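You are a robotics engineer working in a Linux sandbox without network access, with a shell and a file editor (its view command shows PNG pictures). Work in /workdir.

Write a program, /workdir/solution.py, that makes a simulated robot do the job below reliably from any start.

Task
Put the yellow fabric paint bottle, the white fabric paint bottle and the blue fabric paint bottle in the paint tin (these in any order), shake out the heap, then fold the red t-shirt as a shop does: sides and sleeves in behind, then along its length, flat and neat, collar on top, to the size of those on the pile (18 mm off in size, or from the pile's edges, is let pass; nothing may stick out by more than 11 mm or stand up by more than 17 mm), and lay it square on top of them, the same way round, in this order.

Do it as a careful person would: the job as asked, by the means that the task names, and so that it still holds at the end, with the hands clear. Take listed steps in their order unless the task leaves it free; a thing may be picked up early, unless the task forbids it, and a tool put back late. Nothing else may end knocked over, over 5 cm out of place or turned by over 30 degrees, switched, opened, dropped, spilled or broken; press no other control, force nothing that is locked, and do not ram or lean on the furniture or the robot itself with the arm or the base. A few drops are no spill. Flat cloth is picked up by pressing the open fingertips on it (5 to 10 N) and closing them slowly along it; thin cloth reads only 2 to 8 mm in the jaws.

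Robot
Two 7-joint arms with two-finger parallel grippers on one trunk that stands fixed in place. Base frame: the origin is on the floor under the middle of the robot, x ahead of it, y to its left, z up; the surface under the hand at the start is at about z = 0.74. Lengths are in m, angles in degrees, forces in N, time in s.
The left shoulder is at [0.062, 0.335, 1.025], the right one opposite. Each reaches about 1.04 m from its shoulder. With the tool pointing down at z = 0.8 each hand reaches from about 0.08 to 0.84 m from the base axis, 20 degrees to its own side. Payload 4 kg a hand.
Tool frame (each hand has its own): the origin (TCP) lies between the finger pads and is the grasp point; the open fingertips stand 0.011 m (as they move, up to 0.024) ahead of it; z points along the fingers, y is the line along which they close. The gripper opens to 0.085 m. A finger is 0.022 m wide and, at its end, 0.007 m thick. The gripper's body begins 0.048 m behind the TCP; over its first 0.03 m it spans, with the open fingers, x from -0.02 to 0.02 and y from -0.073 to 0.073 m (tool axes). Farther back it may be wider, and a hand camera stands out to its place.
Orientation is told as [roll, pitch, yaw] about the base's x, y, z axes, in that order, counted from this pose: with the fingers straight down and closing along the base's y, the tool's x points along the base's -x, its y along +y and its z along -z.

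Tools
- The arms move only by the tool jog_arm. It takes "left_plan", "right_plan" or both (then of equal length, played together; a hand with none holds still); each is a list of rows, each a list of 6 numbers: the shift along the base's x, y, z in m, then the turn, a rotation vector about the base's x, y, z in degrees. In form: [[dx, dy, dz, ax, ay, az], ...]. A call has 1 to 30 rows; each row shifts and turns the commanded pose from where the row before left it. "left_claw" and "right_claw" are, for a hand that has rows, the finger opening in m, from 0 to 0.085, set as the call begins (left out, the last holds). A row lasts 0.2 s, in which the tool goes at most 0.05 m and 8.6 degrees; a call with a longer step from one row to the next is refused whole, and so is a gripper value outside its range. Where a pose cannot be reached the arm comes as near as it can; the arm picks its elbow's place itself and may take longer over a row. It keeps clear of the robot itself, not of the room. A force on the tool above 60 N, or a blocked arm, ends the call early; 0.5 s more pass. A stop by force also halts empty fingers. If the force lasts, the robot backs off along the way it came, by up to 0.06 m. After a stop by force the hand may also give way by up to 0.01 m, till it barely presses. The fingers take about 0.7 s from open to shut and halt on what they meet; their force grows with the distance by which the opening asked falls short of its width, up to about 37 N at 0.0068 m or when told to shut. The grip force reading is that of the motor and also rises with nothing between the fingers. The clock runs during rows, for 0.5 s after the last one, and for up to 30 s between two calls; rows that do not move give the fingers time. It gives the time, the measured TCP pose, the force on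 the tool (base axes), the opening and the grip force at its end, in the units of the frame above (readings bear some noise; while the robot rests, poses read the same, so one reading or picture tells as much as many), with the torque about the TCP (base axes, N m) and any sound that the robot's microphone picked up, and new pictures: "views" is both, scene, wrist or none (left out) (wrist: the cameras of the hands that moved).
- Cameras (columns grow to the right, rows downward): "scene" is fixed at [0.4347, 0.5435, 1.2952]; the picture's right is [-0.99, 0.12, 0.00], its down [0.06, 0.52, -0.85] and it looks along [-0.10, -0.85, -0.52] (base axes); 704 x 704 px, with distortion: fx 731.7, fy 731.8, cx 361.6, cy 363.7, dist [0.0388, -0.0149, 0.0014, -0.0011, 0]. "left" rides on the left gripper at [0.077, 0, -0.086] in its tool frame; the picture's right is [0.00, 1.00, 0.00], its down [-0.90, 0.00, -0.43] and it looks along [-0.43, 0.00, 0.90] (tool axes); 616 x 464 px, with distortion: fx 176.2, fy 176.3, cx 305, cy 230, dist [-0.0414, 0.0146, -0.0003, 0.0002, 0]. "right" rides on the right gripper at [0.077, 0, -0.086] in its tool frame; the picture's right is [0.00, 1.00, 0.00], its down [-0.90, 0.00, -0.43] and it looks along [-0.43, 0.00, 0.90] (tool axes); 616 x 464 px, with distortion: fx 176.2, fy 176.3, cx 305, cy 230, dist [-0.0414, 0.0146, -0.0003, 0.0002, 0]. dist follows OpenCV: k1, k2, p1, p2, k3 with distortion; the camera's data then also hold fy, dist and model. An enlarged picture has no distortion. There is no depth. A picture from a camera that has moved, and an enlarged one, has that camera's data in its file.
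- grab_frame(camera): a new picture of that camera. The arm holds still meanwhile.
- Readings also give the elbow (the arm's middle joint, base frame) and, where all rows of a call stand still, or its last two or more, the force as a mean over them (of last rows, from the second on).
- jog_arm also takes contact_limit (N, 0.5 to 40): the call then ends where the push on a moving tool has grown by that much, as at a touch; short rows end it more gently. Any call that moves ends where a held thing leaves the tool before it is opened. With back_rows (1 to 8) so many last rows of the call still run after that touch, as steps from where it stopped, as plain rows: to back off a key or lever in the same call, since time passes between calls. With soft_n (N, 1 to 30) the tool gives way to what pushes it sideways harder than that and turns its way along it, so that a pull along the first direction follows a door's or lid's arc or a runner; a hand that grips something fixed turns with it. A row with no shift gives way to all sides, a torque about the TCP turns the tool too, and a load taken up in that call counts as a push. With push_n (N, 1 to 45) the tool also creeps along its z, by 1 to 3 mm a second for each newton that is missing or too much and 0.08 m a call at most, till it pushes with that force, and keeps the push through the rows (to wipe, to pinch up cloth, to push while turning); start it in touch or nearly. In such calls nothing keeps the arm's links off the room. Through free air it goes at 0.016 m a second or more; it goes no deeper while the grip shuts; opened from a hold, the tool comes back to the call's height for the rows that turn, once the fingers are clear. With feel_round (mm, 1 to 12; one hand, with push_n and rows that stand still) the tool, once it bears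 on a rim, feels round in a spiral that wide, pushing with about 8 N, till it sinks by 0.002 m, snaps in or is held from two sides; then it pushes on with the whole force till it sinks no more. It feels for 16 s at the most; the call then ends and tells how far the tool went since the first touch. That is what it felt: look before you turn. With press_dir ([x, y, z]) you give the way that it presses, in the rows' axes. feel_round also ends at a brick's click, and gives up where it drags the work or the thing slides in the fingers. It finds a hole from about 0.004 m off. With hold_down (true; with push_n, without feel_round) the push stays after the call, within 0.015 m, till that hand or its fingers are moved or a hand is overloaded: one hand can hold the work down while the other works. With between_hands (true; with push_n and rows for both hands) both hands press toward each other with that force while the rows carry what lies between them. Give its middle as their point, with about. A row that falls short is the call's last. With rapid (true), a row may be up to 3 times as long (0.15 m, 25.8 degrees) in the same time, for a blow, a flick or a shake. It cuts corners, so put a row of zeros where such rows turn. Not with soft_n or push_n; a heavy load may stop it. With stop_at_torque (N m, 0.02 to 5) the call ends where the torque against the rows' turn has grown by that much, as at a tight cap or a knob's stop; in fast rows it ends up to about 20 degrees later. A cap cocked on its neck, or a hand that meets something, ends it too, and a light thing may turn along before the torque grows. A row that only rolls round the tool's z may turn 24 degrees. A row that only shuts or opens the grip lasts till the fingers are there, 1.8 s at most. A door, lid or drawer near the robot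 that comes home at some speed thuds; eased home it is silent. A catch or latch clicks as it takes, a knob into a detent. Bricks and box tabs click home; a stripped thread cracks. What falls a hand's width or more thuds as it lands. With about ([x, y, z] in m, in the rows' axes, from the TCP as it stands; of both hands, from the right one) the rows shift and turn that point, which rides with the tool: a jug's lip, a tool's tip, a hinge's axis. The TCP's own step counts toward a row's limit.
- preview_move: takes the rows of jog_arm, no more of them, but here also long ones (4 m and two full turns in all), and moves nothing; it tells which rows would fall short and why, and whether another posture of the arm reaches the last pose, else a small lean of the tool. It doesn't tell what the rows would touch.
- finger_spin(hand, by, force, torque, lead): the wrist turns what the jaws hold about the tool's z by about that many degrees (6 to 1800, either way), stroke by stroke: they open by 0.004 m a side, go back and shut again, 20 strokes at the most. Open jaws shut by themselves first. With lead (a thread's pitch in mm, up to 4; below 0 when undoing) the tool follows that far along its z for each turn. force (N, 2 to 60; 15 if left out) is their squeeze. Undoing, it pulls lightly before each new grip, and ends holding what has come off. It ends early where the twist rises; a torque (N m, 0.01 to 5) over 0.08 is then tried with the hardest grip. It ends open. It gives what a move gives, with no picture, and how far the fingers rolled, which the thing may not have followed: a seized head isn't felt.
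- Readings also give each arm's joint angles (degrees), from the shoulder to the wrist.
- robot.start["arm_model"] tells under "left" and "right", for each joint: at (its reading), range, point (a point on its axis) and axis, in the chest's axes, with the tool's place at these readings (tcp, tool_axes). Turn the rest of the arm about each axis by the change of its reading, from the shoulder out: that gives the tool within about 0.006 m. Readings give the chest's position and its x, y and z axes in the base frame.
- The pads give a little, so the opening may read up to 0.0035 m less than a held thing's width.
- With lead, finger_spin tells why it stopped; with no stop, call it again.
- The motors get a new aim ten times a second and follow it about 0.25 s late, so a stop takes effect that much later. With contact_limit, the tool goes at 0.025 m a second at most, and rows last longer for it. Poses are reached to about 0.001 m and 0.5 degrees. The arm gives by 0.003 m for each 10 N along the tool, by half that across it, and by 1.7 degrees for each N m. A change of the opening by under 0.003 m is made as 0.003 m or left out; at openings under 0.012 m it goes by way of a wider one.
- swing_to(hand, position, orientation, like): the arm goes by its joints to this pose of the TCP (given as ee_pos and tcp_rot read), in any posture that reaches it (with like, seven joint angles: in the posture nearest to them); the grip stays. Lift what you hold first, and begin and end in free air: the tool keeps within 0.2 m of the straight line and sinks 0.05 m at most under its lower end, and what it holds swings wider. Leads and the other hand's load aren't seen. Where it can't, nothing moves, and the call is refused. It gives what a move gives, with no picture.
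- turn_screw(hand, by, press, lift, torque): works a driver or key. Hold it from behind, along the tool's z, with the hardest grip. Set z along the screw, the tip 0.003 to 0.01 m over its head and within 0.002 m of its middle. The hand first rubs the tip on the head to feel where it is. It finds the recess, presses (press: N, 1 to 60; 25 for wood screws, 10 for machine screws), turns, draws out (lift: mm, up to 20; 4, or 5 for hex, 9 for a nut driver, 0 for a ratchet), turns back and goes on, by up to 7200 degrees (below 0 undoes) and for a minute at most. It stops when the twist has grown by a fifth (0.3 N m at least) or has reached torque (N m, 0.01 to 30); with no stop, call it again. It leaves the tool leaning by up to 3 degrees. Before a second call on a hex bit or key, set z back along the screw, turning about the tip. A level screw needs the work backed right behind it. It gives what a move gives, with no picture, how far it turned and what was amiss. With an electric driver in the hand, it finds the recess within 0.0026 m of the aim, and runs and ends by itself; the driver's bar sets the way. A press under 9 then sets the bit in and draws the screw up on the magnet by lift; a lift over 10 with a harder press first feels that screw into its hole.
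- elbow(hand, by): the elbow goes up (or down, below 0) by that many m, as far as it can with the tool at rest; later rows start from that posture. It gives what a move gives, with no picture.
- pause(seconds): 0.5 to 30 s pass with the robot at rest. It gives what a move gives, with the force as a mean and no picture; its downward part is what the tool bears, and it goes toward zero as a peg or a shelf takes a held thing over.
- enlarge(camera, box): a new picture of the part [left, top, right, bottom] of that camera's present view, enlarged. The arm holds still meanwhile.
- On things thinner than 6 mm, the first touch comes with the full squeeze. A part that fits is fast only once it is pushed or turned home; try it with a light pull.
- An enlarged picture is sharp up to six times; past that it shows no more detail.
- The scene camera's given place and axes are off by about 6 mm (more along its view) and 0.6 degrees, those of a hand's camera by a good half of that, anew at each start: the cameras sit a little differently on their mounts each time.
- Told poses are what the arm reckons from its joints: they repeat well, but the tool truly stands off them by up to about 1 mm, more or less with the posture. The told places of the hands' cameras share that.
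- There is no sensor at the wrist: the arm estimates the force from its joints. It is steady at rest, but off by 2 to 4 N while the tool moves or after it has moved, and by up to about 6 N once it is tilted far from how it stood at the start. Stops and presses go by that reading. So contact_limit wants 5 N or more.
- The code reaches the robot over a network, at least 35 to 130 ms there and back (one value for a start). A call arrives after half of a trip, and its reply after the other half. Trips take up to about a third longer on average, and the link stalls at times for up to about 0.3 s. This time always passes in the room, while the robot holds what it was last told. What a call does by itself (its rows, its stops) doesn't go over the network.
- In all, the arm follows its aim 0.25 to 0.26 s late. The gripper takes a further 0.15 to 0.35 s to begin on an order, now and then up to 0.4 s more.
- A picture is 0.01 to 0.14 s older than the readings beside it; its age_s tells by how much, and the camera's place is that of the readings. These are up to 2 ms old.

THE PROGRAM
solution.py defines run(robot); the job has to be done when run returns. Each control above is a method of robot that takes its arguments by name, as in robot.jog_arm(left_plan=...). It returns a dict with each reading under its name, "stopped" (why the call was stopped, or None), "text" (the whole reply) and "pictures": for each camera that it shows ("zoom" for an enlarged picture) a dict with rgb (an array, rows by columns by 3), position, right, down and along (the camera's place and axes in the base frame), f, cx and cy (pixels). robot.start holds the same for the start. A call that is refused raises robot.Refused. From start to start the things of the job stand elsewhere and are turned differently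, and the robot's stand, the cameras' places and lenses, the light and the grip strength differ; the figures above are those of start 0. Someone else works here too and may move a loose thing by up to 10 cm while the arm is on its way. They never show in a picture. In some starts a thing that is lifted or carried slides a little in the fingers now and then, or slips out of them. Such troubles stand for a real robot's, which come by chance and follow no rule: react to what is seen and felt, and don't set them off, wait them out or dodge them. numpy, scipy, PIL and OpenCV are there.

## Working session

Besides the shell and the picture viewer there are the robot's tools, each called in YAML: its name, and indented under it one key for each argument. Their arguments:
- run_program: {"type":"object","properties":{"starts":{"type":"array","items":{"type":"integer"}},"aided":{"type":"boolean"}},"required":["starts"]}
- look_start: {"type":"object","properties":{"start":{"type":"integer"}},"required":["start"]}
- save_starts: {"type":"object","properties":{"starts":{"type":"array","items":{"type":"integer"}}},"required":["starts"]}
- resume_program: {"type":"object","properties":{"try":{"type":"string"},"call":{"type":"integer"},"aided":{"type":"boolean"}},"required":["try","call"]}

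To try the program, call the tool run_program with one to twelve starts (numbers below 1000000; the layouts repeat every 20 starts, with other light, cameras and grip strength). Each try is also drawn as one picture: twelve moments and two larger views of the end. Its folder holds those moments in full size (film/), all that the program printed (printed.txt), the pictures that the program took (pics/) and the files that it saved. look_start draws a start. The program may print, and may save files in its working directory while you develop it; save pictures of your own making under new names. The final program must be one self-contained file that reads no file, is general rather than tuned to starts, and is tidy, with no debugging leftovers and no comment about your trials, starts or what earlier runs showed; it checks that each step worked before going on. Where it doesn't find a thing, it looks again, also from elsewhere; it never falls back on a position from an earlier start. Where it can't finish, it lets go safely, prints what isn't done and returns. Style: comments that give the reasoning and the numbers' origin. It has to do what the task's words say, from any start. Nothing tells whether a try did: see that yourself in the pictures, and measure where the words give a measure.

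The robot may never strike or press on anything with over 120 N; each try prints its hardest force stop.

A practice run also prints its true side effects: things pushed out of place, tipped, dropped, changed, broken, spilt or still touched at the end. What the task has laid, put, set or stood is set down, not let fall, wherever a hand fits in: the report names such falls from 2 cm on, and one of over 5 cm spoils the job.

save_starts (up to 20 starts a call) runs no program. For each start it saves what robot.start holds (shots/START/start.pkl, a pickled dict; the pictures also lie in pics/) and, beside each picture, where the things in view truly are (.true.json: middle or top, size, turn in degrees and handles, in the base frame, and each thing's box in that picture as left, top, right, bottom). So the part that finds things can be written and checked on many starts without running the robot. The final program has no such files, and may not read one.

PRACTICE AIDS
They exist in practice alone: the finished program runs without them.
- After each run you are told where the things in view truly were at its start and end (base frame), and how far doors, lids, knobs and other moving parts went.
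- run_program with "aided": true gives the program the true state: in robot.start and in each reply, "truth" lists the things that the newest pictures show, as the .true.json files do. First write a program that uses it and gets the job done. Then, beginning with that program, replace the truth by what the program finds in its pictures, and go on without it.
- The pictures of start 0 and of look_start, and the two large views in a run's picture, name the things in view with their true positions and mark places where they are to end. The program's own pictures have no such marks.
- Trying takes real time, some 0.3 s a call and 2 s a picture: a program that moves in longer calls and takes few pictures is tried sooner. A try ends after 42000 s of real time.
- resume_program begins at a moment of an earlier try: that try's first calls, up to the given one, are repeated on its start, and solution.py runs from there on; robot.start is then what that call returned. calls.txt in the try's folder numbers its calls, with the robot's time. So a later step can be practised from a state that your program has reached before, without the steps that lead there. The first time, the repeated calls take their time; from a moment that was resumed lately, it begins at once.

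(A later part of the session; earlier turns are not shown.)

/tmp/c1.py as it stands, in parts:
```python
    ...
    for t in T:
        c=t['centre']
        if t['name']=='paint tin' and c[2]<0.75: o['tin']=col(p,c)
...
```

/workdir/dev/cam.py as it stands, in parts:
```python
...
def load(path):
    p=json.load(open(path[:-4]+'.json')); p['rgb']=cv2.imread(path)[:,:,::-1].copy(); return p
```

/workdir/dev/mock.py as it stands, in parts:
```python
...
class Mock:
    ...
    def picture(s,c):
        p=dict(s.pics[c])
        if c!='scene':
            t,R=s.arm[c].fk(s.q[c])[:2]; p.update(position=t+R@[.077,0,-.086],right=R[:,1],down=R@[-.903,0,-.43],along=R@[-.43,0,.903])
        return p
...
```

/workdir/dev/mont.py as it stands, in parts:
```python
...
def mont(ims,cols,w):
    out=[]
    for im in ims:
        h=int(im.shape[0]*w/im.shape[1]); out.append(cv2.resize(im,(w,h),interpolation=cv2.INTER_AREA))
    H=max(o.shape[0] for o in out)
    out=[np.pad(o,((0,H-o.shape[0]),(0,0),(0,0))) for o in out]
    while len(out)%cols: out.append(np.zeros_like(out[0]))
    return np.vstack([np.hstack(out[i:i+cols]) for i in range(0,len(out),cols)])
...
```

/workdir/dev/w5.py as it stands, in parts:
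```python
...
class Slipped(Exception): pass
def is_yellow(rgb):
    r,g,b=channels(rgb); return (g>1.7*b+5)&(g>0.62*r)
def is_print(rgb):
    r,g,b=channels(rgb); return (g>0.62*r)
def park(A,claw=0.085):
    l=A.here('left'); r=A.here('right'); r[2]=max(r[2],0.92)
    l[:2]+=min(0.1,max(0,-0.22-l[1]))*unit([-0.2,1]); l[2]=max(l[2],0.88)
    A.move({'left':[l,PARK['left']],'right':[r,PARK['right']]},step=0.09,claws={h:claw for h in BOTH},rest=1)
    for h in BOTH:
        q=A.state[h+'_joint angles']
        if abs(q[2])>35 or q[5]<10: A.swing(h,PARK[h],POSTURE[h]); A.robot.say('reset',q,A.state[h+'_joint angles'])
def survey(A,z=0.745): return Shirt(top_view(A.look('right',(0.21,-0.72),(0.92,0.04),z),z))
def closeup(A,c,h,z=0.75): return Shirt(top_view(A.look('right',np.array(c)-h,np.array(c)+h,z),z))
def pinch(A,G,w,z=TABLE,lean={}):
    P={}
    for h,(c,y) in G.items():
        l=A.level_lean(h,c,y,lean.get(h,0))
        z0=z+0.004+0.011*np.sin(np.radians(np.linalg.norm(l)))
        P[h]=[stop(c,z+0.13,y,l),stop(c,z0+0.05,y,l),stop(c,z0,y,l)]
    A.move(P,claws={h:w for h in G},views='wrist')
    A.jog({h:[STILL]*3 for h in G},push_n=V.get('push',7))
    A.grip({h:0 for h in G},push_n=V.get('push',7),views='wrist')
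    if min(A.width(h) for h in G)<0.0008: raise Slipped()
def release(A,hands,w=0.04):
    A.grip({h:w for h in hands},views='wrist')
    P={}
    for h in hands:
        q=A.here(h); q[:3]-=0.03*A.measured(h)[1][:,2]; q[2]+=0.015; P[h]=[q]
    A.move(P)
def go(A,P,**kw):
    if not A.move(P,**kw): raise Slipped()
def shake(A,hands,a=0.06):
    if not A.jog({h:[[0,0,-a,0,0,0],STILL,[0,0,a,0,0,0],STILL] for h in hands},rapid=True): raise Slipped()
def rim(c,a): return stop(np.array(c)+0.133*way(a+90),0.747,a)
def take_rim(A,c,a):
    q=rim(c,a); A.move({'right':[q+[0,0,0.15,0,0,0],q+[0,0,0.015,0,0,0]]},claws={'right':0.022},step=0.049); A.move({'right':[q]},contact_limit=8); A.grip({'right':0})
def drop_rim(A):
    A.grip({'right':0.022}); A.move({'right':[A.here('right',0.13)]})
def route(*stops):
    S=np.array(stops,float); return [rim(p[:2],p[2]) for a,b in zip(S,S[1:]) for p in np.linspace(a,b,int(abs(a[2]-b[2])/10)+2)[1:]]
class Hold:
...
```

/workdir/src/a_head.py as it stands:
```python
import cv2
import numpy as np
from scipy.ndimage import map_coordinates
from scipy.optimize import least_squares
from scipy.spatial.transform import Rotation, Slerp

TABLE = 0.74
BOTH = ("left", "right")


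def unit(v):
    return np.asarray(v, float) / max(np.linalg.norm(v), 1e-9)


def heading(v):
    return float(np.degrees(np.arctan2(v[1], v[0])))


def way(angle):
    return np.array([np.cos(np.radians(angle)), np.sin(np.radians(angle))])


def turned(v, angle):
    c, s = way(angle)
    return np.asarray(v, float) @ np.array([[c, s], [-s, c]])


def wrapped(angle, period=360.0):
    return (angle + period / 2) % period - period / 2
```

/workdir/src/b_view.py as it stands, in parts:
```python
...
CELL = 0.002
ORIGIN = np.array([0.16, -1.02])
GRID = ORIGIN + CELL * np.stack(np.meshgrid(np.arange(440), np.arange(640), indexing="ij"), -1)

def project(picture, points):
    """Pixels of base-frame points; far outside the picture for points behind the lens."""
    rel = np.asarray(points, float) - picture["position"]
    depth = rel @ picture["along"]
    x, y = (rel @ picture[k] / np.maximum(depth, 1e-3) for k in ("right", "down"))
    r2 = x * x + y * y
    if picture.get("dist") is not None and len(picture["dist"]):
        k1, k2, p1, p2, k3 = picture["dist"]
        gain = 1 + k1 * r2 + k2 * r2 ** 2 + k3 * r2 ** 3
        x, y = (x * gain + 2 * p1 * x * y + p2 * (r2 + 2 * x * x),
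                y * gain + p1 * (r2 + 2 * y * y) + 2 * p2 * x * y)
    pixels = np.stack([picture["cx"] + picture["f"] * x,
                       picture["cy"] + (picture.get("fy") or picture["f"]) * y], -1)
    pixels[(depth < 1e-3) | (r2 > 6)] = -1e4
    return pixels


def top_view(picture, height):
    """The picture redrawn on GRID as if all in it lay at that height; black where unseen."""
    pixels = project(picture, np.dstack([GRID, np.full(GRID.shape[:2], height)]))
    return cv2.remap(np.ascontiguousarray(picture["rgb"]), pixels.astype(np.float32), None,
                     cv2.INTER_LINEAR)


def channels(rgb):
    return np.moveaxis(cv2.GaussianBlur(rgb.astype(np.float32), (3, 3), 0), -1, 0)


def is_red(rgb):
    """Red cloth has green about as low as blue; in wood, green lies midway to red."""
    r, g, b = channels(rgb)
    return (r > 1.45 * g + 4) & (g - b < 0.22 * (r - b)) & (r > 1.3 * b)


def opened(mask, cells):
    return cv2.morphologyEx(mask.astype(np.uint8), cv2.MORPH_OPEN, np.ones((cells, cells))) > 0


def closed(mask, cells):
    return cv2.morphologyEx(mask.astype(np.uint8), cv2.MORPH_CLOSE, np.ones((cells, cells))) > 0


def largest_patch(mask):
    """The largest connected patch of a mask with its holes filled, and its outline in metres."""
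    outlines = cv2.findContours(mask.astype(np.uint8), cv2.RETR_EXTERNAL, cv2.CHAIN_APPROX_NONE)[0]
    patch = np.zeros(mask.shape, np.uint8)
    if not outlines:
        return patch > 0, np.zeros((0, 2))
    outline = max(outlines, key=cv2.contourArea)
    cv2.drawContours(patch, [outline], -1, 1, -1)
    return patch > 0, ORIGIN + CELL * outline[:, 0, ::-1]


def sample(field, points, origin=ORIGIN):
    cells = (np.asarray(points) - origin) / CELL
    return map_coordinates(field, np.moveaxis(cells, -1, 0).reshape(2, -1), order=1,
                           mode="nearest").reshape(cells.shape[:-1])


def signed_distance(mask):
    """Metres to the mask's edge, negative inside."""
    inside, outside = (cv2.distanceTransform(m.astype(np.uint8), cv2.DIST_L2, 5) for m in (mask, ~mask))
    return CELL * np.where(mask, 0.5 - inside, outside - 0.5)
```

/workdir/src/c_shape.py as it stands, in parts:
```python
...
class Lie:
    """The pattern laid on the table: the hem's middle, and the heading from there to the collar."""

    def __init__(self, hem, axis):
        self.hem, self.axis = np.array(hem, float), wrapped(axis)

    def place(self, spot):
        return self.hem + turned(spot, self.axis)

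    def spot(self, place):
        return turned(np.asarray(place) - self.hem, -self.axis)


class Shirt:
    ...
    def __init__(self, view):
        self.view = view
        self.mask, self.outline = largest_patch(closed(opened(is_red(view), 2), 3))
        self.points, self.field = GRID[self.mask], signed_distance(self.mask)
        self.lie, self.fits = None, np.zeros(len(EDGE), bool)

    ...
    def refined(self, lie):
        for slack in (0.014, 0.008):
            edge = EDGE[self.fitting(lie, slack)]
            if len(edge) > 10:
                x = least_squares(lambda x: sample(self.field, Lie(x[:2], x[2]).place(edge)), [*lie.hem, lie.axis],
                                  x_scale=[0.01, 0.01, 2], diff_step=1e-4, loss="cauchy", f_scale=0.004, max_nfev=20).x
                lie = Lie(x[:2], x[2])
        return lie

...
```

```bash
cd /workdir; sed -i "s/        c=t\['centre'\]/        c=t.get('centre',[0,0,1])/" /tmp/c1.py; python3 /tmp/c1.py | cut -c1-210; python3 -c "
import json;print(json.load(open('shots/0/pics/000_right.true.json')))"
```

```text
0 l [129. 106.  75.] [1.22 0.71] board[1.32 1.53 1.81] white[1.22 1.53 2.2 ] yel[1.53 1.66 0.88] mat[0.61 0.99 1.28]
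0 r [127. 102.  71.] [1.25 0.7 ] board[1.23 1.41 1.61] mat[0.61 0.98 1.29]
1 l [114.  90.  67.] [1.27 0.74] green[nan nan nan] white[0.77 0.92 1.22] yel[0.72 0.69 0.12] mat[nan nan nan]
1 r [115.  93.  69.] [1.24 0.74] green[0.47 1.   1.07] mat[0.51 0.85 1.1 ]
2 l [137. 109.  78.] [1.26 0.72] board[1.3  1.52 1.84] white[1.26 1.62 2.38] yel[1.47 1.58 0.79] mat[0.61 0.99 1.28]
2 r [148. 116.  82.] [1.28 0.71] board[1.27 1.5  1.8 ] mat[0.59 0.96 1.22]
3 l [102.  79.  58.] [1.29 0.73] board[1.18 1.36 1.6 ] white[1.39 1.8  2.67] yel[1.37 1.52 0.72] mat[0.53 0.89 1.15]
3 r [135. 103.  72.] [1.31 0.7 ] board[1.2  1.39 1.63] mat[0.58 0.94 1.23]
4 l [102.  81.  60.] [1.26 0.74] board[1.26 1.41 1.68] white[1.66 2.15 3.18] yel[1.62 1.75 0.87] mat[0.56 0.93 1.26]
4 r [125. 100.  75.] [1.25 0.75] board[1.27 1.48 1.75] mat[0.61 0.99 1.3 ]
5 l [140. 109.  79.] [1.28 0.72] board[1.25 1.45 1.69] white[1.72 2.22 3.2 ] yel[1.41 1.53 0.81] mat[0.58 0.96 1.24]
5 r [137. 108.  79.] [1.27 0.73] board[1.3  1.52 1.81] mat[0.6  0.98 1.27]
6 l [143. 114.  82.] [1.25 0.72] board[1.18 1.36 1.62] green[nan nan nan] white[1.32 1.67 2.4 ] yel[1.36 1.47 0.62] mat[0.51 0.83 1.07]
6 r [215. 168. 122.] [1.28 0.73] board[1.17 1.35 1.57] green[0.51 0.99 1.09] mat[0.51 0.82 1.05]
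7 l [120.  95.  68.] [1.26 0.72] board[1.27 1.48 1.74] green[nan nan nan] white[0.97 1.2  1.74] yel[1.66 1.81 1.07] mat[0.49 0.81 1.03]
7 r [124.  99.  70.] [1.25 0.71] board[1.25 1.43 1.65] green[0.51 1.04 1.13] mat[0.49 0.79 1.05]
8 l [108.  88.  65.] [1.23 0.74] board[1.26 1.47 1.73] green[nan nan nan] white[1.34 1.7  2.46] yel[1.23 1.3  0.54] mat[0.5  0.83 1.08]
8 r [108.  86.  62.] [1.26 0.72] board[1.29 1.51 1.79] green[0.51 1.03 1.13] mat[0.5  0.82 1.08]
9 l [123.  97.  70.] [1.27 0.72] board[1.19 1.34 1.54] green[nan nan nan] white[1.26 1.64 2.44] yel[1.46 1.59 0.81] mat[0.59 0.96 1.23]
9 r [130.  93.  62.] [1.4  0.67] board[1.35 1.55 1.84] green[0.43 0.86 0.92] mat[0.61 0.97 1.28]
10 l [161. 132.  98.] [1.22 0.74] board[1.24 1.44 1.69] green[nan nan nan] white[1.41 1.77 2.5 ] yel[1.39 1.48 0.6 ] mat[0.53 0.85 1.08]
10 r [138. 107.  76.] [1.29 0.71] board[1.26 1.45 1.71] green[0.57 1.11 1.22] mat[0.57 0.92 1.2 ]
11 l [125.  99.  71.] [1.26 0.72] board[1.25 1.44 1.7 ] white[1.24 1.6  2.37] yel[1.42 1.55 0.58] mat[0.58 0.97 1.26]
11 r [148. 112.  77.] [1.32 0.69] board[1.28 1.48 1.74] mat[0.61 0.99 1.29]
12 l [128. 103.  73.] [1.24 0.71] board[1.21 1.4  1.66] white[1.35 1.72 2.51] yel[1.42 1.53 0.64] mat[0.59 0.96 1.24]
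12 r [147. 122.  90.] [1.2  0.74] board[1.23 1.42 1.68] mat[0.58 0.93 1.2 ]
13 l [141. 118.  89.] [1.19 0.75] board[1.22 1.41 1.7 ] green[nan nan nan] white[1.33 1.65 2.34] yel[1.21 1.3  0.52] mat[0.52 0.83 1.06]
13 r [130. 102.  74.] [1.27 0.73] board[1.22 1.42 1.7 ] green[0.48 0.99 1.09] mat[0.51 0.84 1.1 ]
14 l [155. 125.  95.] [1.24 0.76] white[nan nan nan] yel[0.81 0.8  0.2 ] mat[nan nan nan]
14 r [165. 132.  99.] [1.25 0.75] mat[0.6  0.97 1.25]
15 l [157. 127.  93.] [1.24 0.73] board[1.18 1.36 1.61] white[1.55 1.96 2.74] yel[1.47 1.58 0.82] mat[0.59 0.96 1.25]
15 r [135. 109.  79.] [1.24 0.72] board[1.22 1.4  1.65] mat[0.6  0.97 1.26]
16 l [127. 103.  79.] [1.23 0.77] board[1.21 1.42 1.7 ] white[1.23 1.59 2.39] yel[1.56 1.69 0.77] mat[0.6  0.98 1.28]
16 r [141. 115.  87.] [1.23 0.76] board[1.19 1.38 1.6 ] mat[0.6  0.97 1.26]
17 l [104.  83.  59.] [1.25 0.71] board[1.18 1.35 1.58] green[nan nan nan] white[1.64 2.1  3.1 ] yel[1.49 1.61 0.66] mat[0.48 0.8  1.03]
17 r [111.  92.  68.] [1.21 0.74] board[1.23 1.41 1.64] green[0.5  1.01 1.12] mat[0.51 0.84 1.11]
18 l [153. 124.  92.] [1.23 0.74] board[1.25 1.45 1.75] green[nan nan nan] white[1.29 1.65 2.38] yel[1.24 1.3  0.4 ] mat[0.51 0.84 1.08]
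18 r [136. 112.  84.] [1.21 0.75] board[1.27 1.49 1.77] green[0.52 1.07 1.17] mat[0.53 0.85 1.12]
19 l [124. 100.  73.] [1.24 0.73] board[1.25 1.44 1.72] white[0.96 1.21 1.75] yel[1.44 1.55 0.66] mat[0.53 0.87 1.13]
19 r [117.  94.  66.] [1.24 0.7 ] board[1.24 1.44 1.73] mat[0.5  0.8  1.07]
{'time_s': 0.0, 'things': [{'name': 'fabric paint bottle', 'centre': [0.499, 0.059, 0.784], 'size': [0.03, 0.03, 0.078], 'yaw': -86.0, 'tilt': 0, 'foot_top_z': [0.745, 0.823], 'box': [455, 198, 500, 220]}, {'name': 'paint tin', 'top': [0.387, 0.006, 0.744], 'size': [0.134, 0.084], 'yaw': -86.0}, {'name': 'fabric paint bottle', 'centre': [0.511, -0.03, 0.784], 'size': [0.03, 0.03, 0.078], 'yaw': -86.0, 'tilt': 0, 'foot_top_z': [0.745, 0.823], 'box': [413, 204, 448, 226]}, {'name': 'fabric paint bottle', 'centre': [0.587, 0.021, 0.784], 'size': [0.03, 0.03, 0.078], 'yaw': -86.0, 'tilt': 0, 'foot_top_z': [0.745, 0.823], 'box': [426, 236, 459, 262]}, {'name': 'red t-shirt', 'centre': [0.485, -0.362, 0.777], 'corners': [[0.378, -0.364, 0.743], [0.505, -0.461, 0.754], [0.582, -0.36, 0.806], [0.464, -0.238, 0.75]], 'top_z': 0.859, 'own_corners': [[0.497, -0.43, 0.742], [0.468, -0.385, 0.742], [0.475, -0.252, 0.741], [0.548, -0.376, 0.745]], 'lies_open': 0.16, 'neck': [0.492, -0.328, 0.798], 'box': [215, 140, 326, 255]}, {'name': 'mixing board', 'centre': [0.542, 0.017, 0.742], 'size': [0.15, 0.15, 0.005], 'yaw': -86.0, 'tilt': 0, 'foot_top_z': [0.74, 0.745], 'box': [398, 187, 481, 254]}, {'name': 'paint tin', 'centre': [0.387, 0.006, 0.757], 'size': [0.14, 0.09, 0.035], 'yaw': -86.0, 'tilt': 0, 'foot_top_z': [0.74, 0.775], 'box': [416, 114, 523, 177]}]}
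```

```bash
cd /workdir; cat > src/c2_things.py <<'E'
# ---------------------------------------------------------------- the other things

TIN_SIZE, TIN_RIM = np.array([0.14, 0.09]), TABLE + 0.035
TRAY_SIZE, TRAY_RIM = np.array([0.31, 0.27]), TABLE + 0.015
PILE_SIZE, PILE_TOP = np.array([0.244, 0.215]), TABLE + 0.047
BOTTLE_MIDDLE = TABLE + 0.05


def near(place, radius):
    return np.linalg.norm(GRID - place, axis=-1) < radius


def bounding_box(outline, axis=None):
    """The tightest rectangle round an outline, along the side nearest `axis` or else the longer."""
    _, (first, second), angle = cv2.minAreaRect(outline.astype(np.float32))
    axis = angle + 90 * (second > first) if axis is None else axis + wrapped(angle - axis, 90)
    low, high = (bound(turned(outline, -axis), 0) for bound in (np.min, np.max))
    return Lie(turned((low + high) / 2, axis), axis), high - low


def fitted_box(patch, size, guess):
    """A rectangle of known size fitted to a patch's edge; None if under half of it agrees."""
    steps = np.linspace(-0.42, 0.42, 20)
    edge = size * np.array([p for s in steps for side in (-0.5, 0.5) for p in ((s, side), (side, s))])
    field = signed_distance(patch)

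    def misses(x):
        return sample(field, Lie(x[:2], x[2]).place(edge))
    x = [*guess.origin, guess.axis]
    for scale in (0.01, 0.003):
        x = least_squares(misses, x, x_scale=[0.01, 0.01, 4], loss="cauchy", f_scale=scale).x
    return Lie(x[:2], x[2]) if (abs(misses(x)) < 0.004).mean() > 0.5 else None


def find_tin(picture):
    """The tin is the largest patch of bluish grey on the table."""
    patch, outline = largest_patch(closed(opened(is_grey(top_view(picture, TIN_RIM)) & ON_TABLE, 2), 3))
    if patch.sum() * CELL ** 2 < 0.6 * TIN_SIZE.prod():
        return None
    return fitted_box(patch, TIN_SIZE, bounding_box(outline)[0])


def find_bottle(picture, colour, height=BOTTLE_MIDDLE):
    """The bottle's middle, the heading of its image towards the nozzle, and that image's length."""
    view = top_view(picture, height)
    print_on_shirt = largest_patch(closed(is_red(view), 15))[0]
    seen = COLOURS[colour](view) & ON_TABLE & ~print_on_shirt & (GRID[..., 1] > -0.45)
    if colour == "white":
        seen &= ~closed(grown(is_yellow(view) | is_blue(view), 2), 16)        # the others' labels
    patch, outline = largest_patch(opened(closed(seen, 2), 5))
    if not 0.0003 < patch.sum() * CELL ** 2 < 0.004:
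        return None
    box, size = bounding_box(outline)
    return GRID[patch].mean(0), box.axis, size[0]


def find_pile(picture):
    """The top shirt's middle and its heading to the collar, which is the end away from its star."""
    view = top_view(picture, PILE_TOP)
    patch, outline = largest_patch(closed(opened(is_green(view), 4), 3))
    hull = np.zeros(patch.shape, np.uint8)
    if len(outline):
        cv2.fillConvexPoly(hull, cv2.convexHull(np.argwhere(patch)[:, ::-1]), 1)
    star = GRID[is_yellow(view) & (hull > 0)]
    if len(star) < 50 or abs(hull.sum() * CELL ** 2 / PILE_SIZE.prod() - 0.92) > 0.2:
        return None
    return bounding_box(outline, heading(GRID[hull > 0].mean(0) - star.mean(0)))[0]


def find_tray(picture, pile):
    """The tray is the pale patch round the pile."""
    view = top_view(picture, TRAY_RIM)
    around = (abs(pile.spot(GRID)) < TRAY_SIZE / 2 + 0.02).all(-1)
    under_pile = (abs(pile.spot(GRID)) < TRAY_SIZE / 2 - 0.012).all(-1)
    return fitted_box(largest_patch(opened(is_pale(view) & around | under_pile, 3))[0], TRAY_SIZE, pile)
E
python3 - <<'E'
s=open('/workdir/src/c_shape.py').read()
s=s.replace('''    """The pattern laid on the table: the hem's middle, and the heading from there to the collar."""

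    def __init__(self, hem, axis):
        self.hem, self.axis = np.array(hem, float), wrapped(axis)

    def place(self, spot):
        return self.hem + turned(spot, self.axis)

    def spot(self, place):
        return turned(np.asarray(place) - self.hem, -self.axis)
''','''    """How a thing lies on the table: the place of its origin and the heading of its axis.

    The shirt's origin is the middle of its hem, and its axis runs from there to the collar.
    """

    def __init__(self, origin, axis):
        self.origin, self.axis = np.array(origin, float), wrapped(axis)

    def place(self, spot):
        return self.origin + turned(spot, self.axis)

    def spot(self, place):
        return turned(np.asarray(place) - self.origin, -self.axis)
''').replace('[*lie.hem, lie.axis]','[*lie.origin, lie.axis]')
open('/workdir/src/c_shape.py','w').write(s)
s=open('/workdir/src/b_view.py').read()
s=s.replace('''def opened(mask, cells):''','''def is_yellow(rgb):
    r, g, b = channels(rgb)
    return (g > 1.9 * b + 3) & (g > 0.7 * r)


def is_blue(rgb):
    r, g, b = channels(rgb)
    return (b > 1.7 * r + 3) & (b > 1.25 * g)


def is_grey(rgb):
    """Blue is about 1.05 of green in the tin and the white bottle, 0.86 in the pale board."""
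    r, g, b = channels(rgb)
    return (b > 0.96 * g) & (b > 0.9 * r) & (r > 0.8 * g) & (g > 8)


def is_white(rgb):
    """The white bottle is brighter than the table's wood; the tin is darker."""
    r, g, b = channels(rgb)
    wood = (r > 1.12 * g) & (g > 1.2 * b) & ON_TABLE
    return is_grey(rgb) & (g > 1.35 * np.median(g[wood] if wood.any() else g))


def is_pale(rgb):
    """Blue is 0.8 of red in the tray, 0.57 in the table; the mat has more green than red."""
    r, g, b = channels(rgb)
    return (b > 0.68 * r) & (r > 0.95 * g) & (g > 8)


def is_green(rgb):
    """Red and blue add up to 1.4 times green in the pile's top shirt, 1.7 times in the mat."""
    r, g, b = channels(rgb)
    return (r + b < 1.56 * g) & (r < 0.85 * g)


def is_mat(rgb):
    r, g, _ = channels(rgb)
    return r < g


COLOURS = {"yellow": is_yellow, "white": is_white, "blue": is_blue}


def grown(mask, cells):
    return cv2.dilate(mask.astype(np.uint8), np.ones((2 * cells + 1, 2 * cells + 1))) > 0


def opened(mask, cells):''')
s=s.replace('''def project(picture''','''ON_TABLE = (GRID[..., 0] > 0.235) & (GRID[..., 1] < 0.22)


def project(picture''').replace(', -1)\n\n\nON_TABLE',', -1)\nON_TABLE')
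open('/workdir/src/b_view.py','w').write(s)
E
cat > /tmp/c2.py <<'E'
import sys,time,pickle,json; sys.path.insert(0,'/workdir/dev')
from cam import load; from mont import mont
exec(''.join(open('/workdir/src/'+f).read() for f in('a_head.py','b_view.py','c_shape.py','c2_things.py')))
np.set_printoptions(precision=1,suppress=True,linewidth=200)
def truth(s):
    T={};B=[]
    for cam in('scene','left','right'):
        tt=json.load(open(f'shots/{s}/pics/000_{cam}.true.json'))['things']
        b=sorted([t['centre'] for t in tt if t['name']=='fabric paint bottle'])
        if len(b)==3: B=b
        T.update({t['name']:t for t in tt if 'centre' in t})
    return T,B
ims=[]
for s in (0,1,6,8,14,15):
    T,B=truth(s); P=f'runs/011_start{s}/pics/'
    p=load(P+'013_zoom.png'); g=find_pile(p); t=find_tray(p,g)
    if 'shirt tray' in T:
        G=T.get('folded green t-shirt'); Tr=T['shirt tray']; print(s,'pile',1000*(g.origin-G['centre'][:2]),round(g.axis-G['yaw']-90,1),'tray',1000*(t.origin-Tr['centre'][:2]),round(t.axis-Tr['yaw']-90,1))
    print('  pile in tray',1000*t.spot(g.origin),round(g.axis-t.axis,1))
    for n in('016','018','040'):
        p=load(P+n+'_zoom.png'); tin=find_tin(p); R=[find_bottle(p,c) for c in COLOURS]
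        print('   ',n,'tin',tin and 1000*(tin.origin-T['paint tin']['centre'][:2]),tin and round(wrapped(tin.axis-T['paint tin']['yaw'],180),1),*[r and (1000*(r[0]-b[:2]) if n!='040' else 1000*tin.spot(r[0]),round(r[2],3)) for r,b in zip(R,B)])
        if n!='018':
            v=top_view(p,0.79); im=v[:,:,::-1].copy(); 
            for c,col in zip(COLOURS,[(0,0,255),(255,0,255),(0,255,0)]): im[COLOURS[c](v)&~opened(COLOURS[c](v),300)&(np.indices(v.shape[:2]).sum(0)%2==0)]=col
            ims.append(np.ascontiguousarray(im[40:260,420:620][::-1,::-1]))
cv2.imwrite('v/a.jpg',mont(ims,6,300))
E
python3 /tmp/c2.py
```

```text
  pile in tray [-0.5 -0.5] 1.6
    016 tin [4.2 2. ] 0.1 (array([4.8, 3.1]), np.float64(0.028)) (array([-128.7,   43.6]), np.float64(0.056)) (array([5.4, 2.5]), np.float64(0.03))
    018 tin [4.6 1.7] 0.4 (array([5. , 1.9]), np.float64(0.03)) None (array([6.3, 0.5]), np.float64(0.03))
    040 tin [3.9 2. ] 0.2 (array([39.8, -0.3]), np.float64(0.028)) (array([-3.4,  9. ]), np.float64(0.022)) (array([-42. ,  -1.5]), np.float64(0.03))
1 pile [1.3 3.7] -1.0 tray [-0.3  2.9] 0.1
  pile in tray [-1.4  0.3] -0.1Traceback (most recent call last):
  File "/tmp/c2.py", line 22, in <module>
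    print('   ',n,'tin',tin and 1000*(tin.origin-T['paint tin']['centre'][:2]),tin and round(wrapped(tin.axis-T['paint tin']['yaw'],180),1),*[r and (1000*(r[0]-b[:2]) if n!='040' else 1000*tin.spot(r[0]),round(r[2],3)) for r,b in zip(R,B)])
                                                 ~^^^^^^^^^^^^^
KeyError: 'paint tin'
```

View /workdir/v/a.jpg

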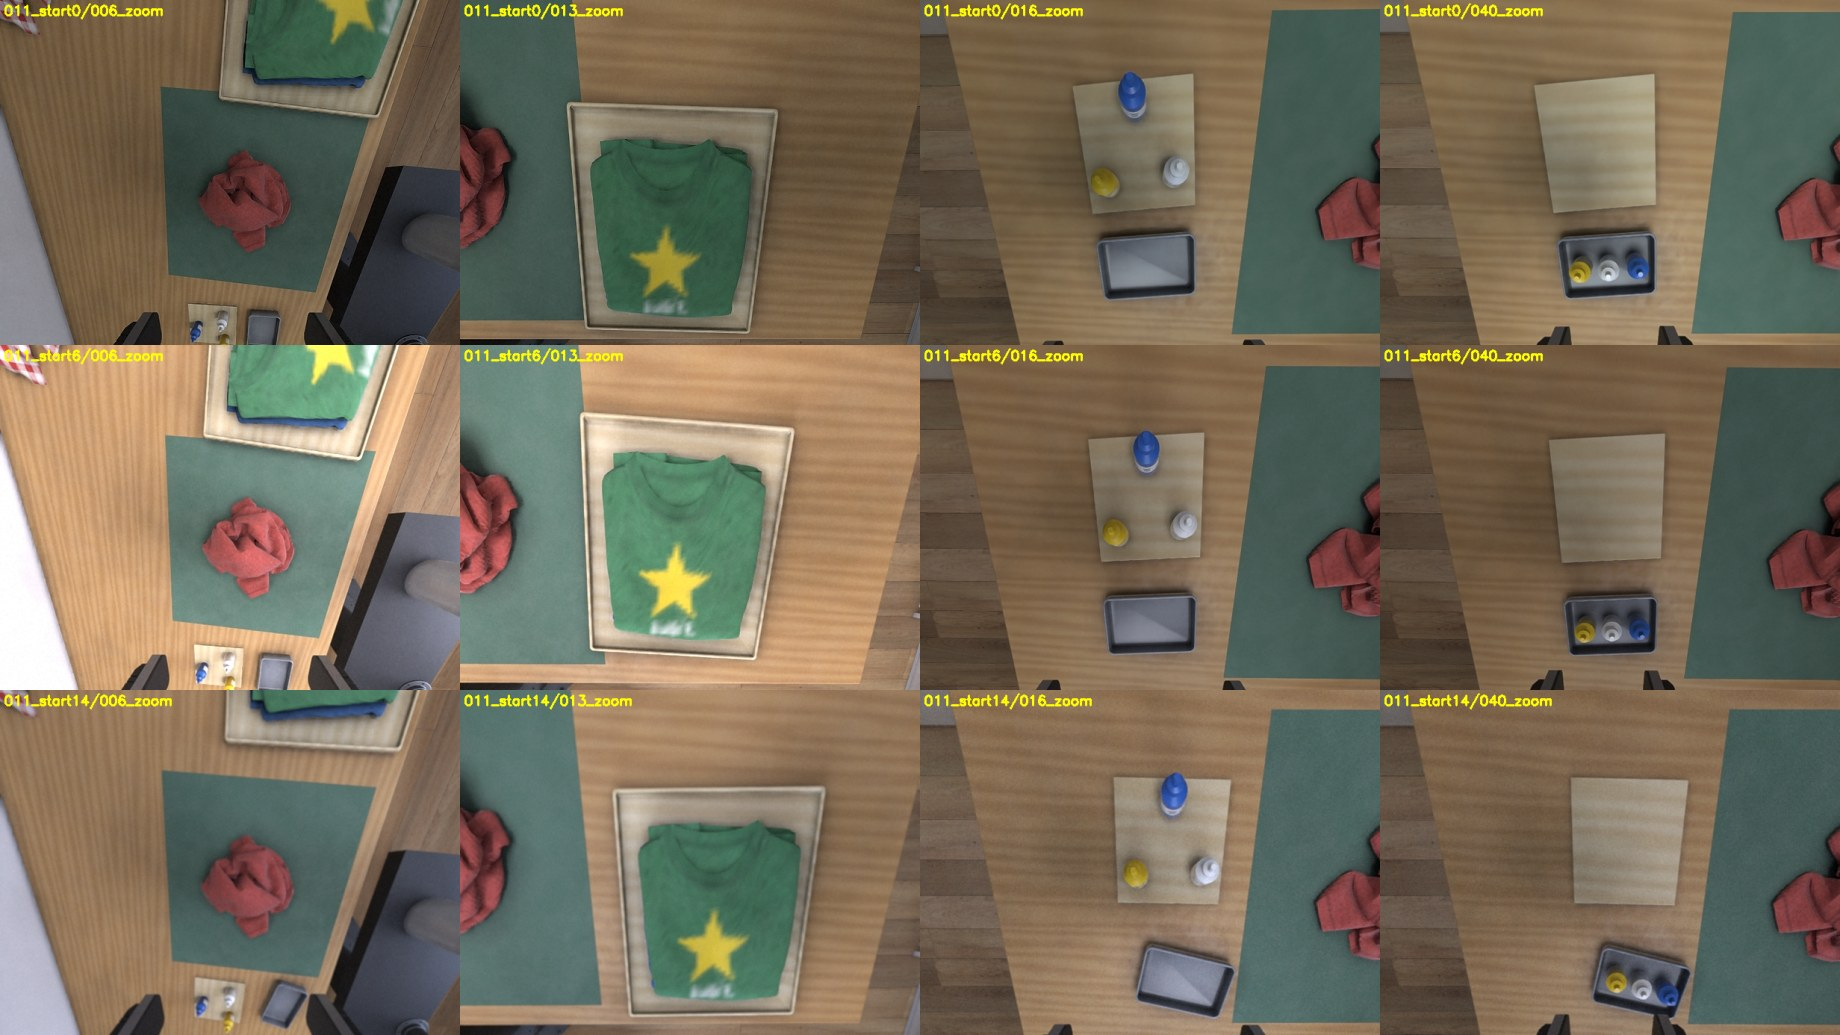

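```bash
cd /workdir; python3 - <<'E'
s=open('/workdir/src/c2_things.py').read()
a=s.index('def find_bottle'); b=s.index('def find_pile')
s=s[:a]+'''def white_parts(picture, view, height, tin):
    """Outside the tin, whatever is grey; inside it, what is brighter than its floor round about."""
    grey = is_grey(view) & ~closed(grown(is_yellow(view) | is_blue(view), 3), 16)     # not the others' labels
    if tin is None:
        return [grey]
    corners = tin.place(TIN_SIZE / 2 * [[1, 1], [1, -1], [-1, -1], [-1, 1]])
    eye = np.array(picture["position"])
    hidden = grown(convex_patch(np.concatenate([eye[:2] + (corners - eye[:2]) * (eye[2] - height) / (eye[2] - z)
                                                for z in (TABLE, TIN_RIM)])), 1)
    light = cv2.GaussianBlur(view[..., 2].astype(np.float32), (0, 0), 1.5)
    floor = cv2.morphologyEx(light, cv2.MORPH_OPEN, np.ones((19, 19)))
    return [grey & ~hidden, grey & hidden & (light > 1.3 * floor) & (light > 0.6 * light[grey].max(initial=0))]


def find_bottle(picture, colour, tin, height=BOTTLE_MIDDLE):
    """The middle and long axis of a bottle's image at that height, and the image's length."""
    view = top_view(picture, height)
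    free = ON_TABLE & (GRID[..., 1] > -0.45) & ~largest_patch(closed(is_red(view), 15))[0]
    masks = white_parts(picture, view, height, tin) if colour == "white" else [HUES[colour](view)]
    for mask in masks:
        patch, outline = largest_patch(opened(closed(mask & free, 2), 6))
        if 0.0003 < patch.sum() * CELL ** 2 < 0.004:
            box, size = bounding_box(outline)
            return Lie(GRID[patch].mean(0), box.axis), size[0]
    return None, 0


'''+s[b:]
s=s.replace('''def near(place, radius):
    return np.linalg.norm(GRID - place, axis=-1) < radius
''','''HUES = {"yellow": is_yellow, "blue": is_blue}


def convex_patch(places):
    patch = np.zeros(GRID.shape[:2], np.uint8)
    if len(places):
        cv2.fillConvexPoly(patch, cv2.convexHull(np.round((places - ORIGIN) / CELL).astype(np.int32)[:, ::-1]), 1)
    return patch > 0
''').replace('0.05\n\n\nHUES','0.05\nHUES')
a=s.index('    patch, outline = largest_patch(closed(opened(is_green'); b=s.index('def find_tray')
s=s[:a]+'''    outline = largest_patch(closed(opened(is_green(view), 4), 3))[1]
    patch = convex_patch(outline)
    star = GRID[is_yellow(view) & patch]
    if len(star) < 50 or abs(patch.sum() * CELL ** 2 / PILE_SIZE.prod() - 0.92) > 0.2:
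        return None
    return bounding_box(outline, heading(GRID[patch].mean(0) - star.mean(0)))[0]


'''+s[b:]
open('/workdir/src/c2_things.py','w').write(s)
s=open('/workdir/src/b_view.py').read()
a=s.index('def is_white'); b=s.index('def is_pale'); s=s[:a]+s[b:]
s=s.replace('COLOURS = {"yellow": is_yellow, "white": is_white, "blue": is_blue}\n\n\n','')
open('/workdir/src/b_view.py','w').write(s)
E
cat > /tmp/c2.py <<'E'
import sys,time,pickle,json; sys.path.insert(0,'/workdir/dev')
from cam import load; from mont import mont
exec(''.join(open('/workdir/src/'+f).read() for f in('a_head.py','b_view.py','c_shape.py','c2_things.py')))
np.set_printoptions(precision=1,suppress=True,linewidth=200)
COL=('yellow','white','blue')
TR={0:([[0.499,0.059],[0.511,-0.03],[0.587,0.021]],(0.387,0.006,-86),None),1:([[0.494,0.068],[0.506,-0.022],[0.582,0.029]],(0.34,-0.029,-57),(0.44,-0.696,-69,0.443,-0.695,-70)),
6:([[0.495,0.042],[0.504,-0.047],[0.582,0.002]],(0.365,-0.006,-87),(0.432,-0.684,-93,0.436,-0.684,-93)),8:([[0.5,0.06],[0.505,-0.03],[0.585,0.015]],(0.349,0.058,-89),(0.426,-0.69,-91,0.43,-0.69,-92)),
14:([[0.499,0.024],[0.502,-0.066],[0.583,-0.023]],(0.345,-0.047,-104),None),15:([[0.496,0.068],[0.51,-0.021],[0.585,0.032]],(0.359,0.024,-117),None)}
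ims=[]
for s in TR:
    B,tn,G=TR[s]; P=f'runs/011_start{s}/pics/'
    p=load(P+'013_zoom.png'); g=find_pile(p); t=find_tray(p,g)
    if G: print(s,'pile',1000*(g.origin-G[:2]),round(g.axis-G[2]-90,1),'tray',1000*(t.origin-G[3:5]),round(t.axis-G[5]-90,1))
    print('  pile in tray',1000*t.spot(g.origin),round(g.axis-t.axis,1))
    for n in('016','018','040'):
        p=load(P+n+'_zoom.png'); t0=time.time(); tin=find_tin(p); R=[find_bottle(p,c,tin) for c in COL]
        print('   ',n,'tin',tin and 1000*(tin.origin-tn[:2]),tin and round(wrapped(tin.axis-tn[2],180),1),*[r and '%s %.3f'%(1000*(r.origin-b[:2]) if n!='040' else 1000*tin.spot(r.origin),l) for (r,l),b in zip(R,B)],'%.2f'%(time.time()-t0))
        if n!='018':
            v=top_view(p,0.79); im=v[:,:,::-1].copy(); 
            for m,col in zip(white_parts(p,v,0.79,tin),[(0,0,255),(255,0,255)]): im[m&(np.indices(v.shape[:2]).sum(0)%2==0)]=col
            ims.append(np.ascontiguousarray(im[40:260,420:620][::-1,::-1]))
cv2.imwrite('v/a.jpg',mont(ims,6,300))
E
python3 /tmp/c2.py
```

```text
  pile in tray [-0.5 -0.5] 1.6
    016 tin [4.2 2. ] 0.1 [6.8 5.1] 0.028 [5.1 4.4] 0.028 [6.9 4.8] 0.028 0.14
    018 tin [4.6 1.7] 0.4 [7. 4.] 0.026 [5.8 2.1] 0.030 [8.3 2.5] 0.030 0.14
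    040 tin [3.9 2. ] 0.2 [41.7 -2. ] 0.024 [1.7 5.8] 0.040 [-39.6  -3.7] 0.028 0.14
1 pile [1.3 3.7] -1.0 tray [-0.3  2.9] 0.1
  pile in tray [-1.4  0.3] -0.1
    016 tin [1.3 1.1] -0.2 [3.6 3. ] 0.026 [2.2 3.9] 0.028 [3.5 4. ] 0.028 0.14
    018 tin [2. 1.] -0.2 [3.9 2.8] 0.026 [3.2 2.3] 0.030 [4.3 2.7] 0.028 0.14Traceback (most recent call last):
  File "/tmp/c2.py", line 16, in <module>
    p=load(P+n+'_zoom.png'); t0=time.time(); tin=find_tin(p); R=[find_bottle(p,c,tin) for c in COL]
  File "/workdir/dev/cam.py", line 29, in load
    p=json.load(open(path[:-4]+'.json')); p['rgb']=cv2.imread(path)[:,:,::-1].copy(); return p
                ~~~~^^^^^^^^^^^^^^^^^^^
FileNotFoundError: [Errno 2] No such file or directory: 'runs/011_start1/pics/040_zoom.json'
```

View /workdir/v/a.jpg

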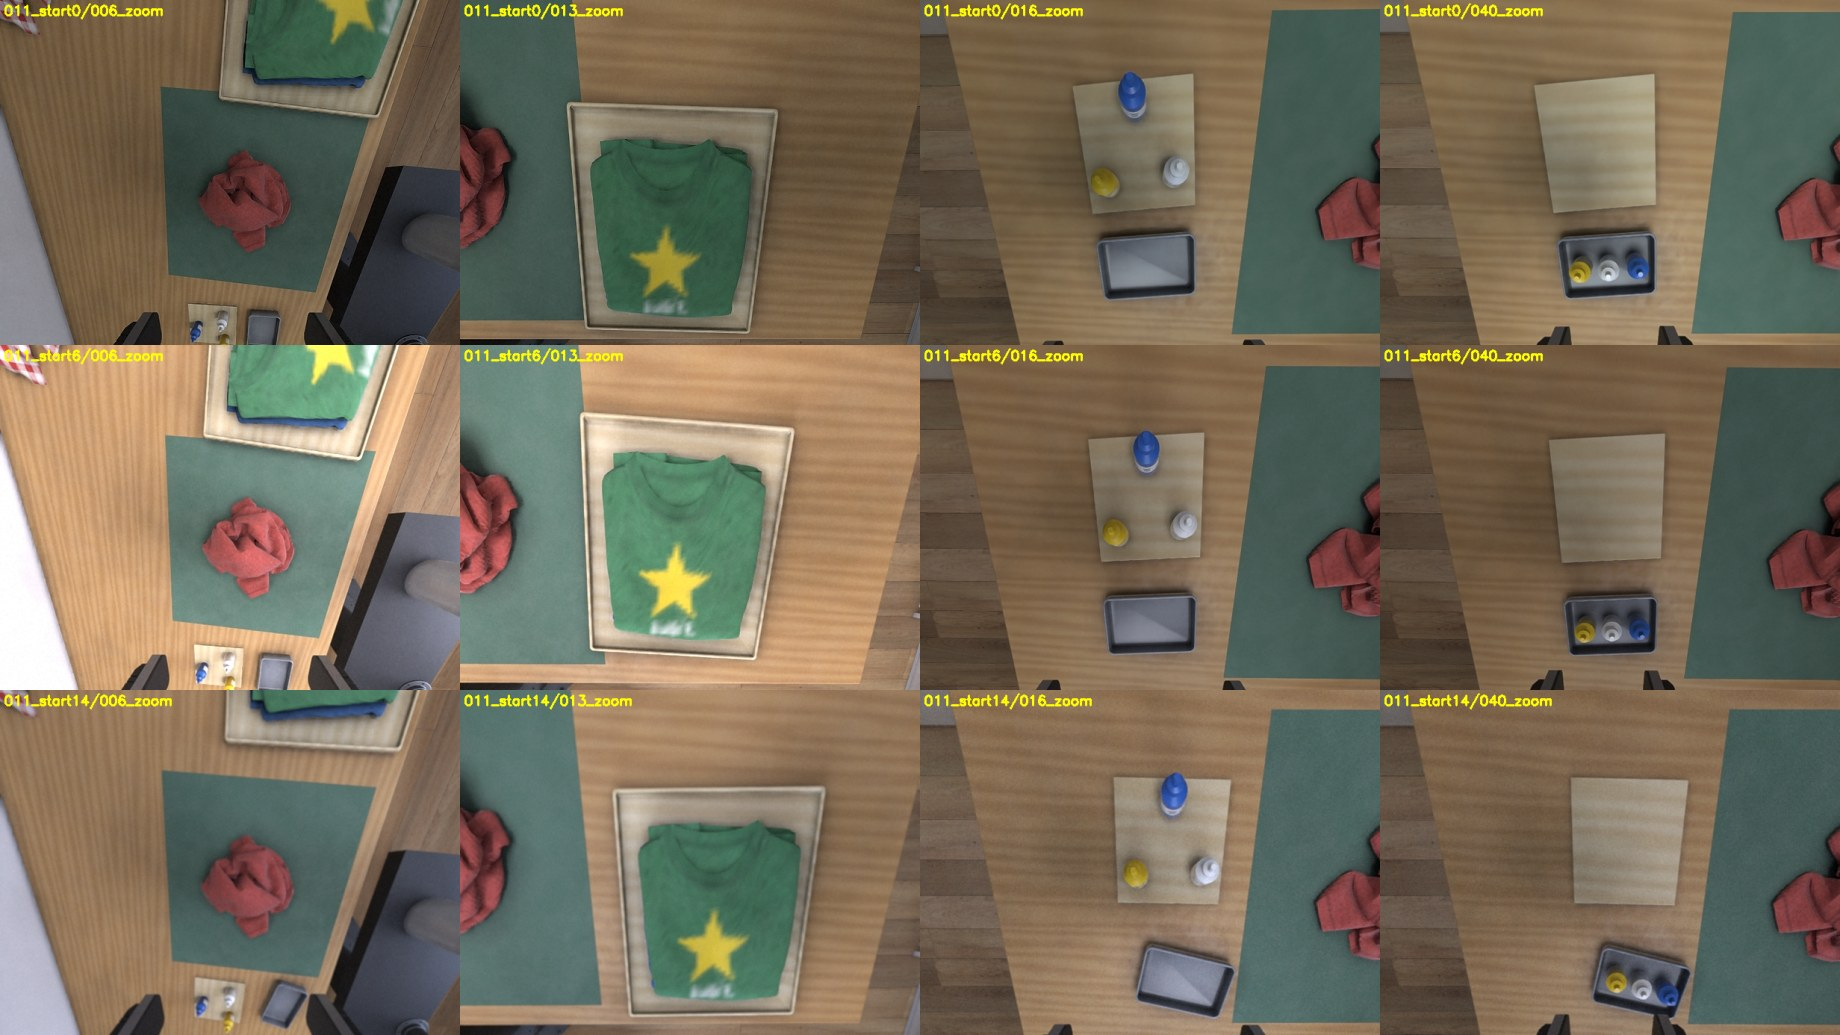

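```bash
cd /workdir; python3 - <<'E'
s=open('/workdir/src/b_view.py').read()
a=s.index('def grown'); b=s.index('def largest_patch')
s=s[:a]+'''def morphed(mask, operation, cells):
    return cv2.morphologyEx(mask.astype(np.uint8), operation, np.ones((2 * cells + 1, 2 * cells + 1))) > 0


def grown(mask, cells):
    return morphed(mask, cv2.MORPH_DILATE, cells)


def opened(mask, cells):
    return morphed(mask, cv2.MORPH_OPEN, cells)


def closed(mask, cells):
    return morphed(mask, cv2.MORPH_CLOSE, cells)


'''+s[b:]
open('/workdir/src/b_view.py','w').write(s)
s=open('/workdir/src/c_shape.py').read().replace('closed(opened(is_red(view), 2), 3)','opened(closed(is_red(view), 1), 1)'); open('/workdir/src/c_shape.py','w').write(s)
s=open('/workdir/src/c2_things.py').read()
for a,b in[('closed(opened(is_grey(top_view(picture, TIN_RIM)) & ON_TABLE, 2), 3)','opened(closed(is_grey(top_view(picture, TIN_RIM)) & ON_TABLE, 1), 1)'),('is_blue(view), 3), 16)','is_blue(view), 3), 8)'),('closed(is_red(view), 15)','closed(is_red(view), 7)'),('opened(closed(mask & free, 2), 6)','opened(closed(mask & free, 1), 3)'),('closed(opened(is_green(view), 4), 3)','opened(closed(is_green(view), 1), 2)'),('under_pile, 3)','under_pile, 1)')]:
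    assert a in s; s=s.replace(a,b)
open('/workdir/src/c2_things.py','w').write(s)
s=open('/tmp/c2.py').read().replace("p=load(P+n+'_zoom.png'); t0","import glob; p=load(sorted(glob.glob(P+'*zoom.png'))[{'016':4,'018':5,'040':6}[n]]); t0"); open('/tmp/c2.py','w').write(s)
E
python3 /tmp/c2.py
```

```text
  pile in tray [-2.4 -2.6] 1.6
    016 tin [2.2 0. ] 0.2 [2.9 1.1] 0.024 [1.1 0.9] 0.028 [2.9 0.8] 0.028 0.13
    018 tin [ 2.6 -0.3] 0.4 [3. 0.] 0.026 [ 2.1 -1.7] 0.028 [ 4.9 -2.1] 0.028 0.14
    040 tin [ 1.9 -0. ] 0.2 [39.9  0.1] 0.024 [-0.9  8.2] 0.038 [-42.6   0.2] 0.028 0.14
1 pile [-0.7  1.7] -1.0 tray [-0.3  2.9] 0.1
  pile in tray [-3.9 -0.9] -0.1
    016 tin [-0.7 -0.9] -0.2 [-0.4 -1. ] 0.026 [-1.9 -0.6] 0.028 [-1.  -0.5] 0.026 0.14
    018 tin [ 0. -1.] -0.2 [-0.1 -1.2] 0.026 [-1.2 -1.8] 0.030 [ 0.3 -1.8] 0.028 0.14
    040 tin [-0.6 -0.9] -0.5 [40.6  0.9] 0.030 [1.8 3.4] 0.032 [-39.9  -1.9] 0.030 0.14
6 pile [-4. -8.] 3.0 tray [-5.3 -4.9] -0.2
  pile in tray [-2.5 -3.2] 3.2
    016 tin [2.4 1.7] -0.5 [-1.1  0.4] 0.024 [-2.7  2.2] 0.026 [-3.2  0.8] 0.026 0.14
    018 tin [2.4 5. ] -0.6 [-1.1  3.3] 0.026 [-2.5  3.7] 0.028 [-2.9  2.8] 0.026 0.14
    040 tin [2.4 1.8] -0.7 [39.1  1. ] 0.022 [-0.3  5.9] 0.036 [-40.4   0.4] 0.026 0.15Traceback (most recent call last):
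  File "/tmp/c2.py", line 12, in <module>
    p=load(P+'013_zoom.png'); g=find_pile(p); t=find_tray(p,g)
  File "/workdir/dev/cam.py", line 29, in load
    p=json.load(open(path[:-4]+'.json')); p['rgb']=cv2.imread(path)[:,:,::-1].copy(); return p
                ~~~~^^^^^^^^^^^^^^^^^^^
FileNotFoundError: [Errno 2] No such file or directory: 'runs/011_start8/pics/013_zoom.json'
```

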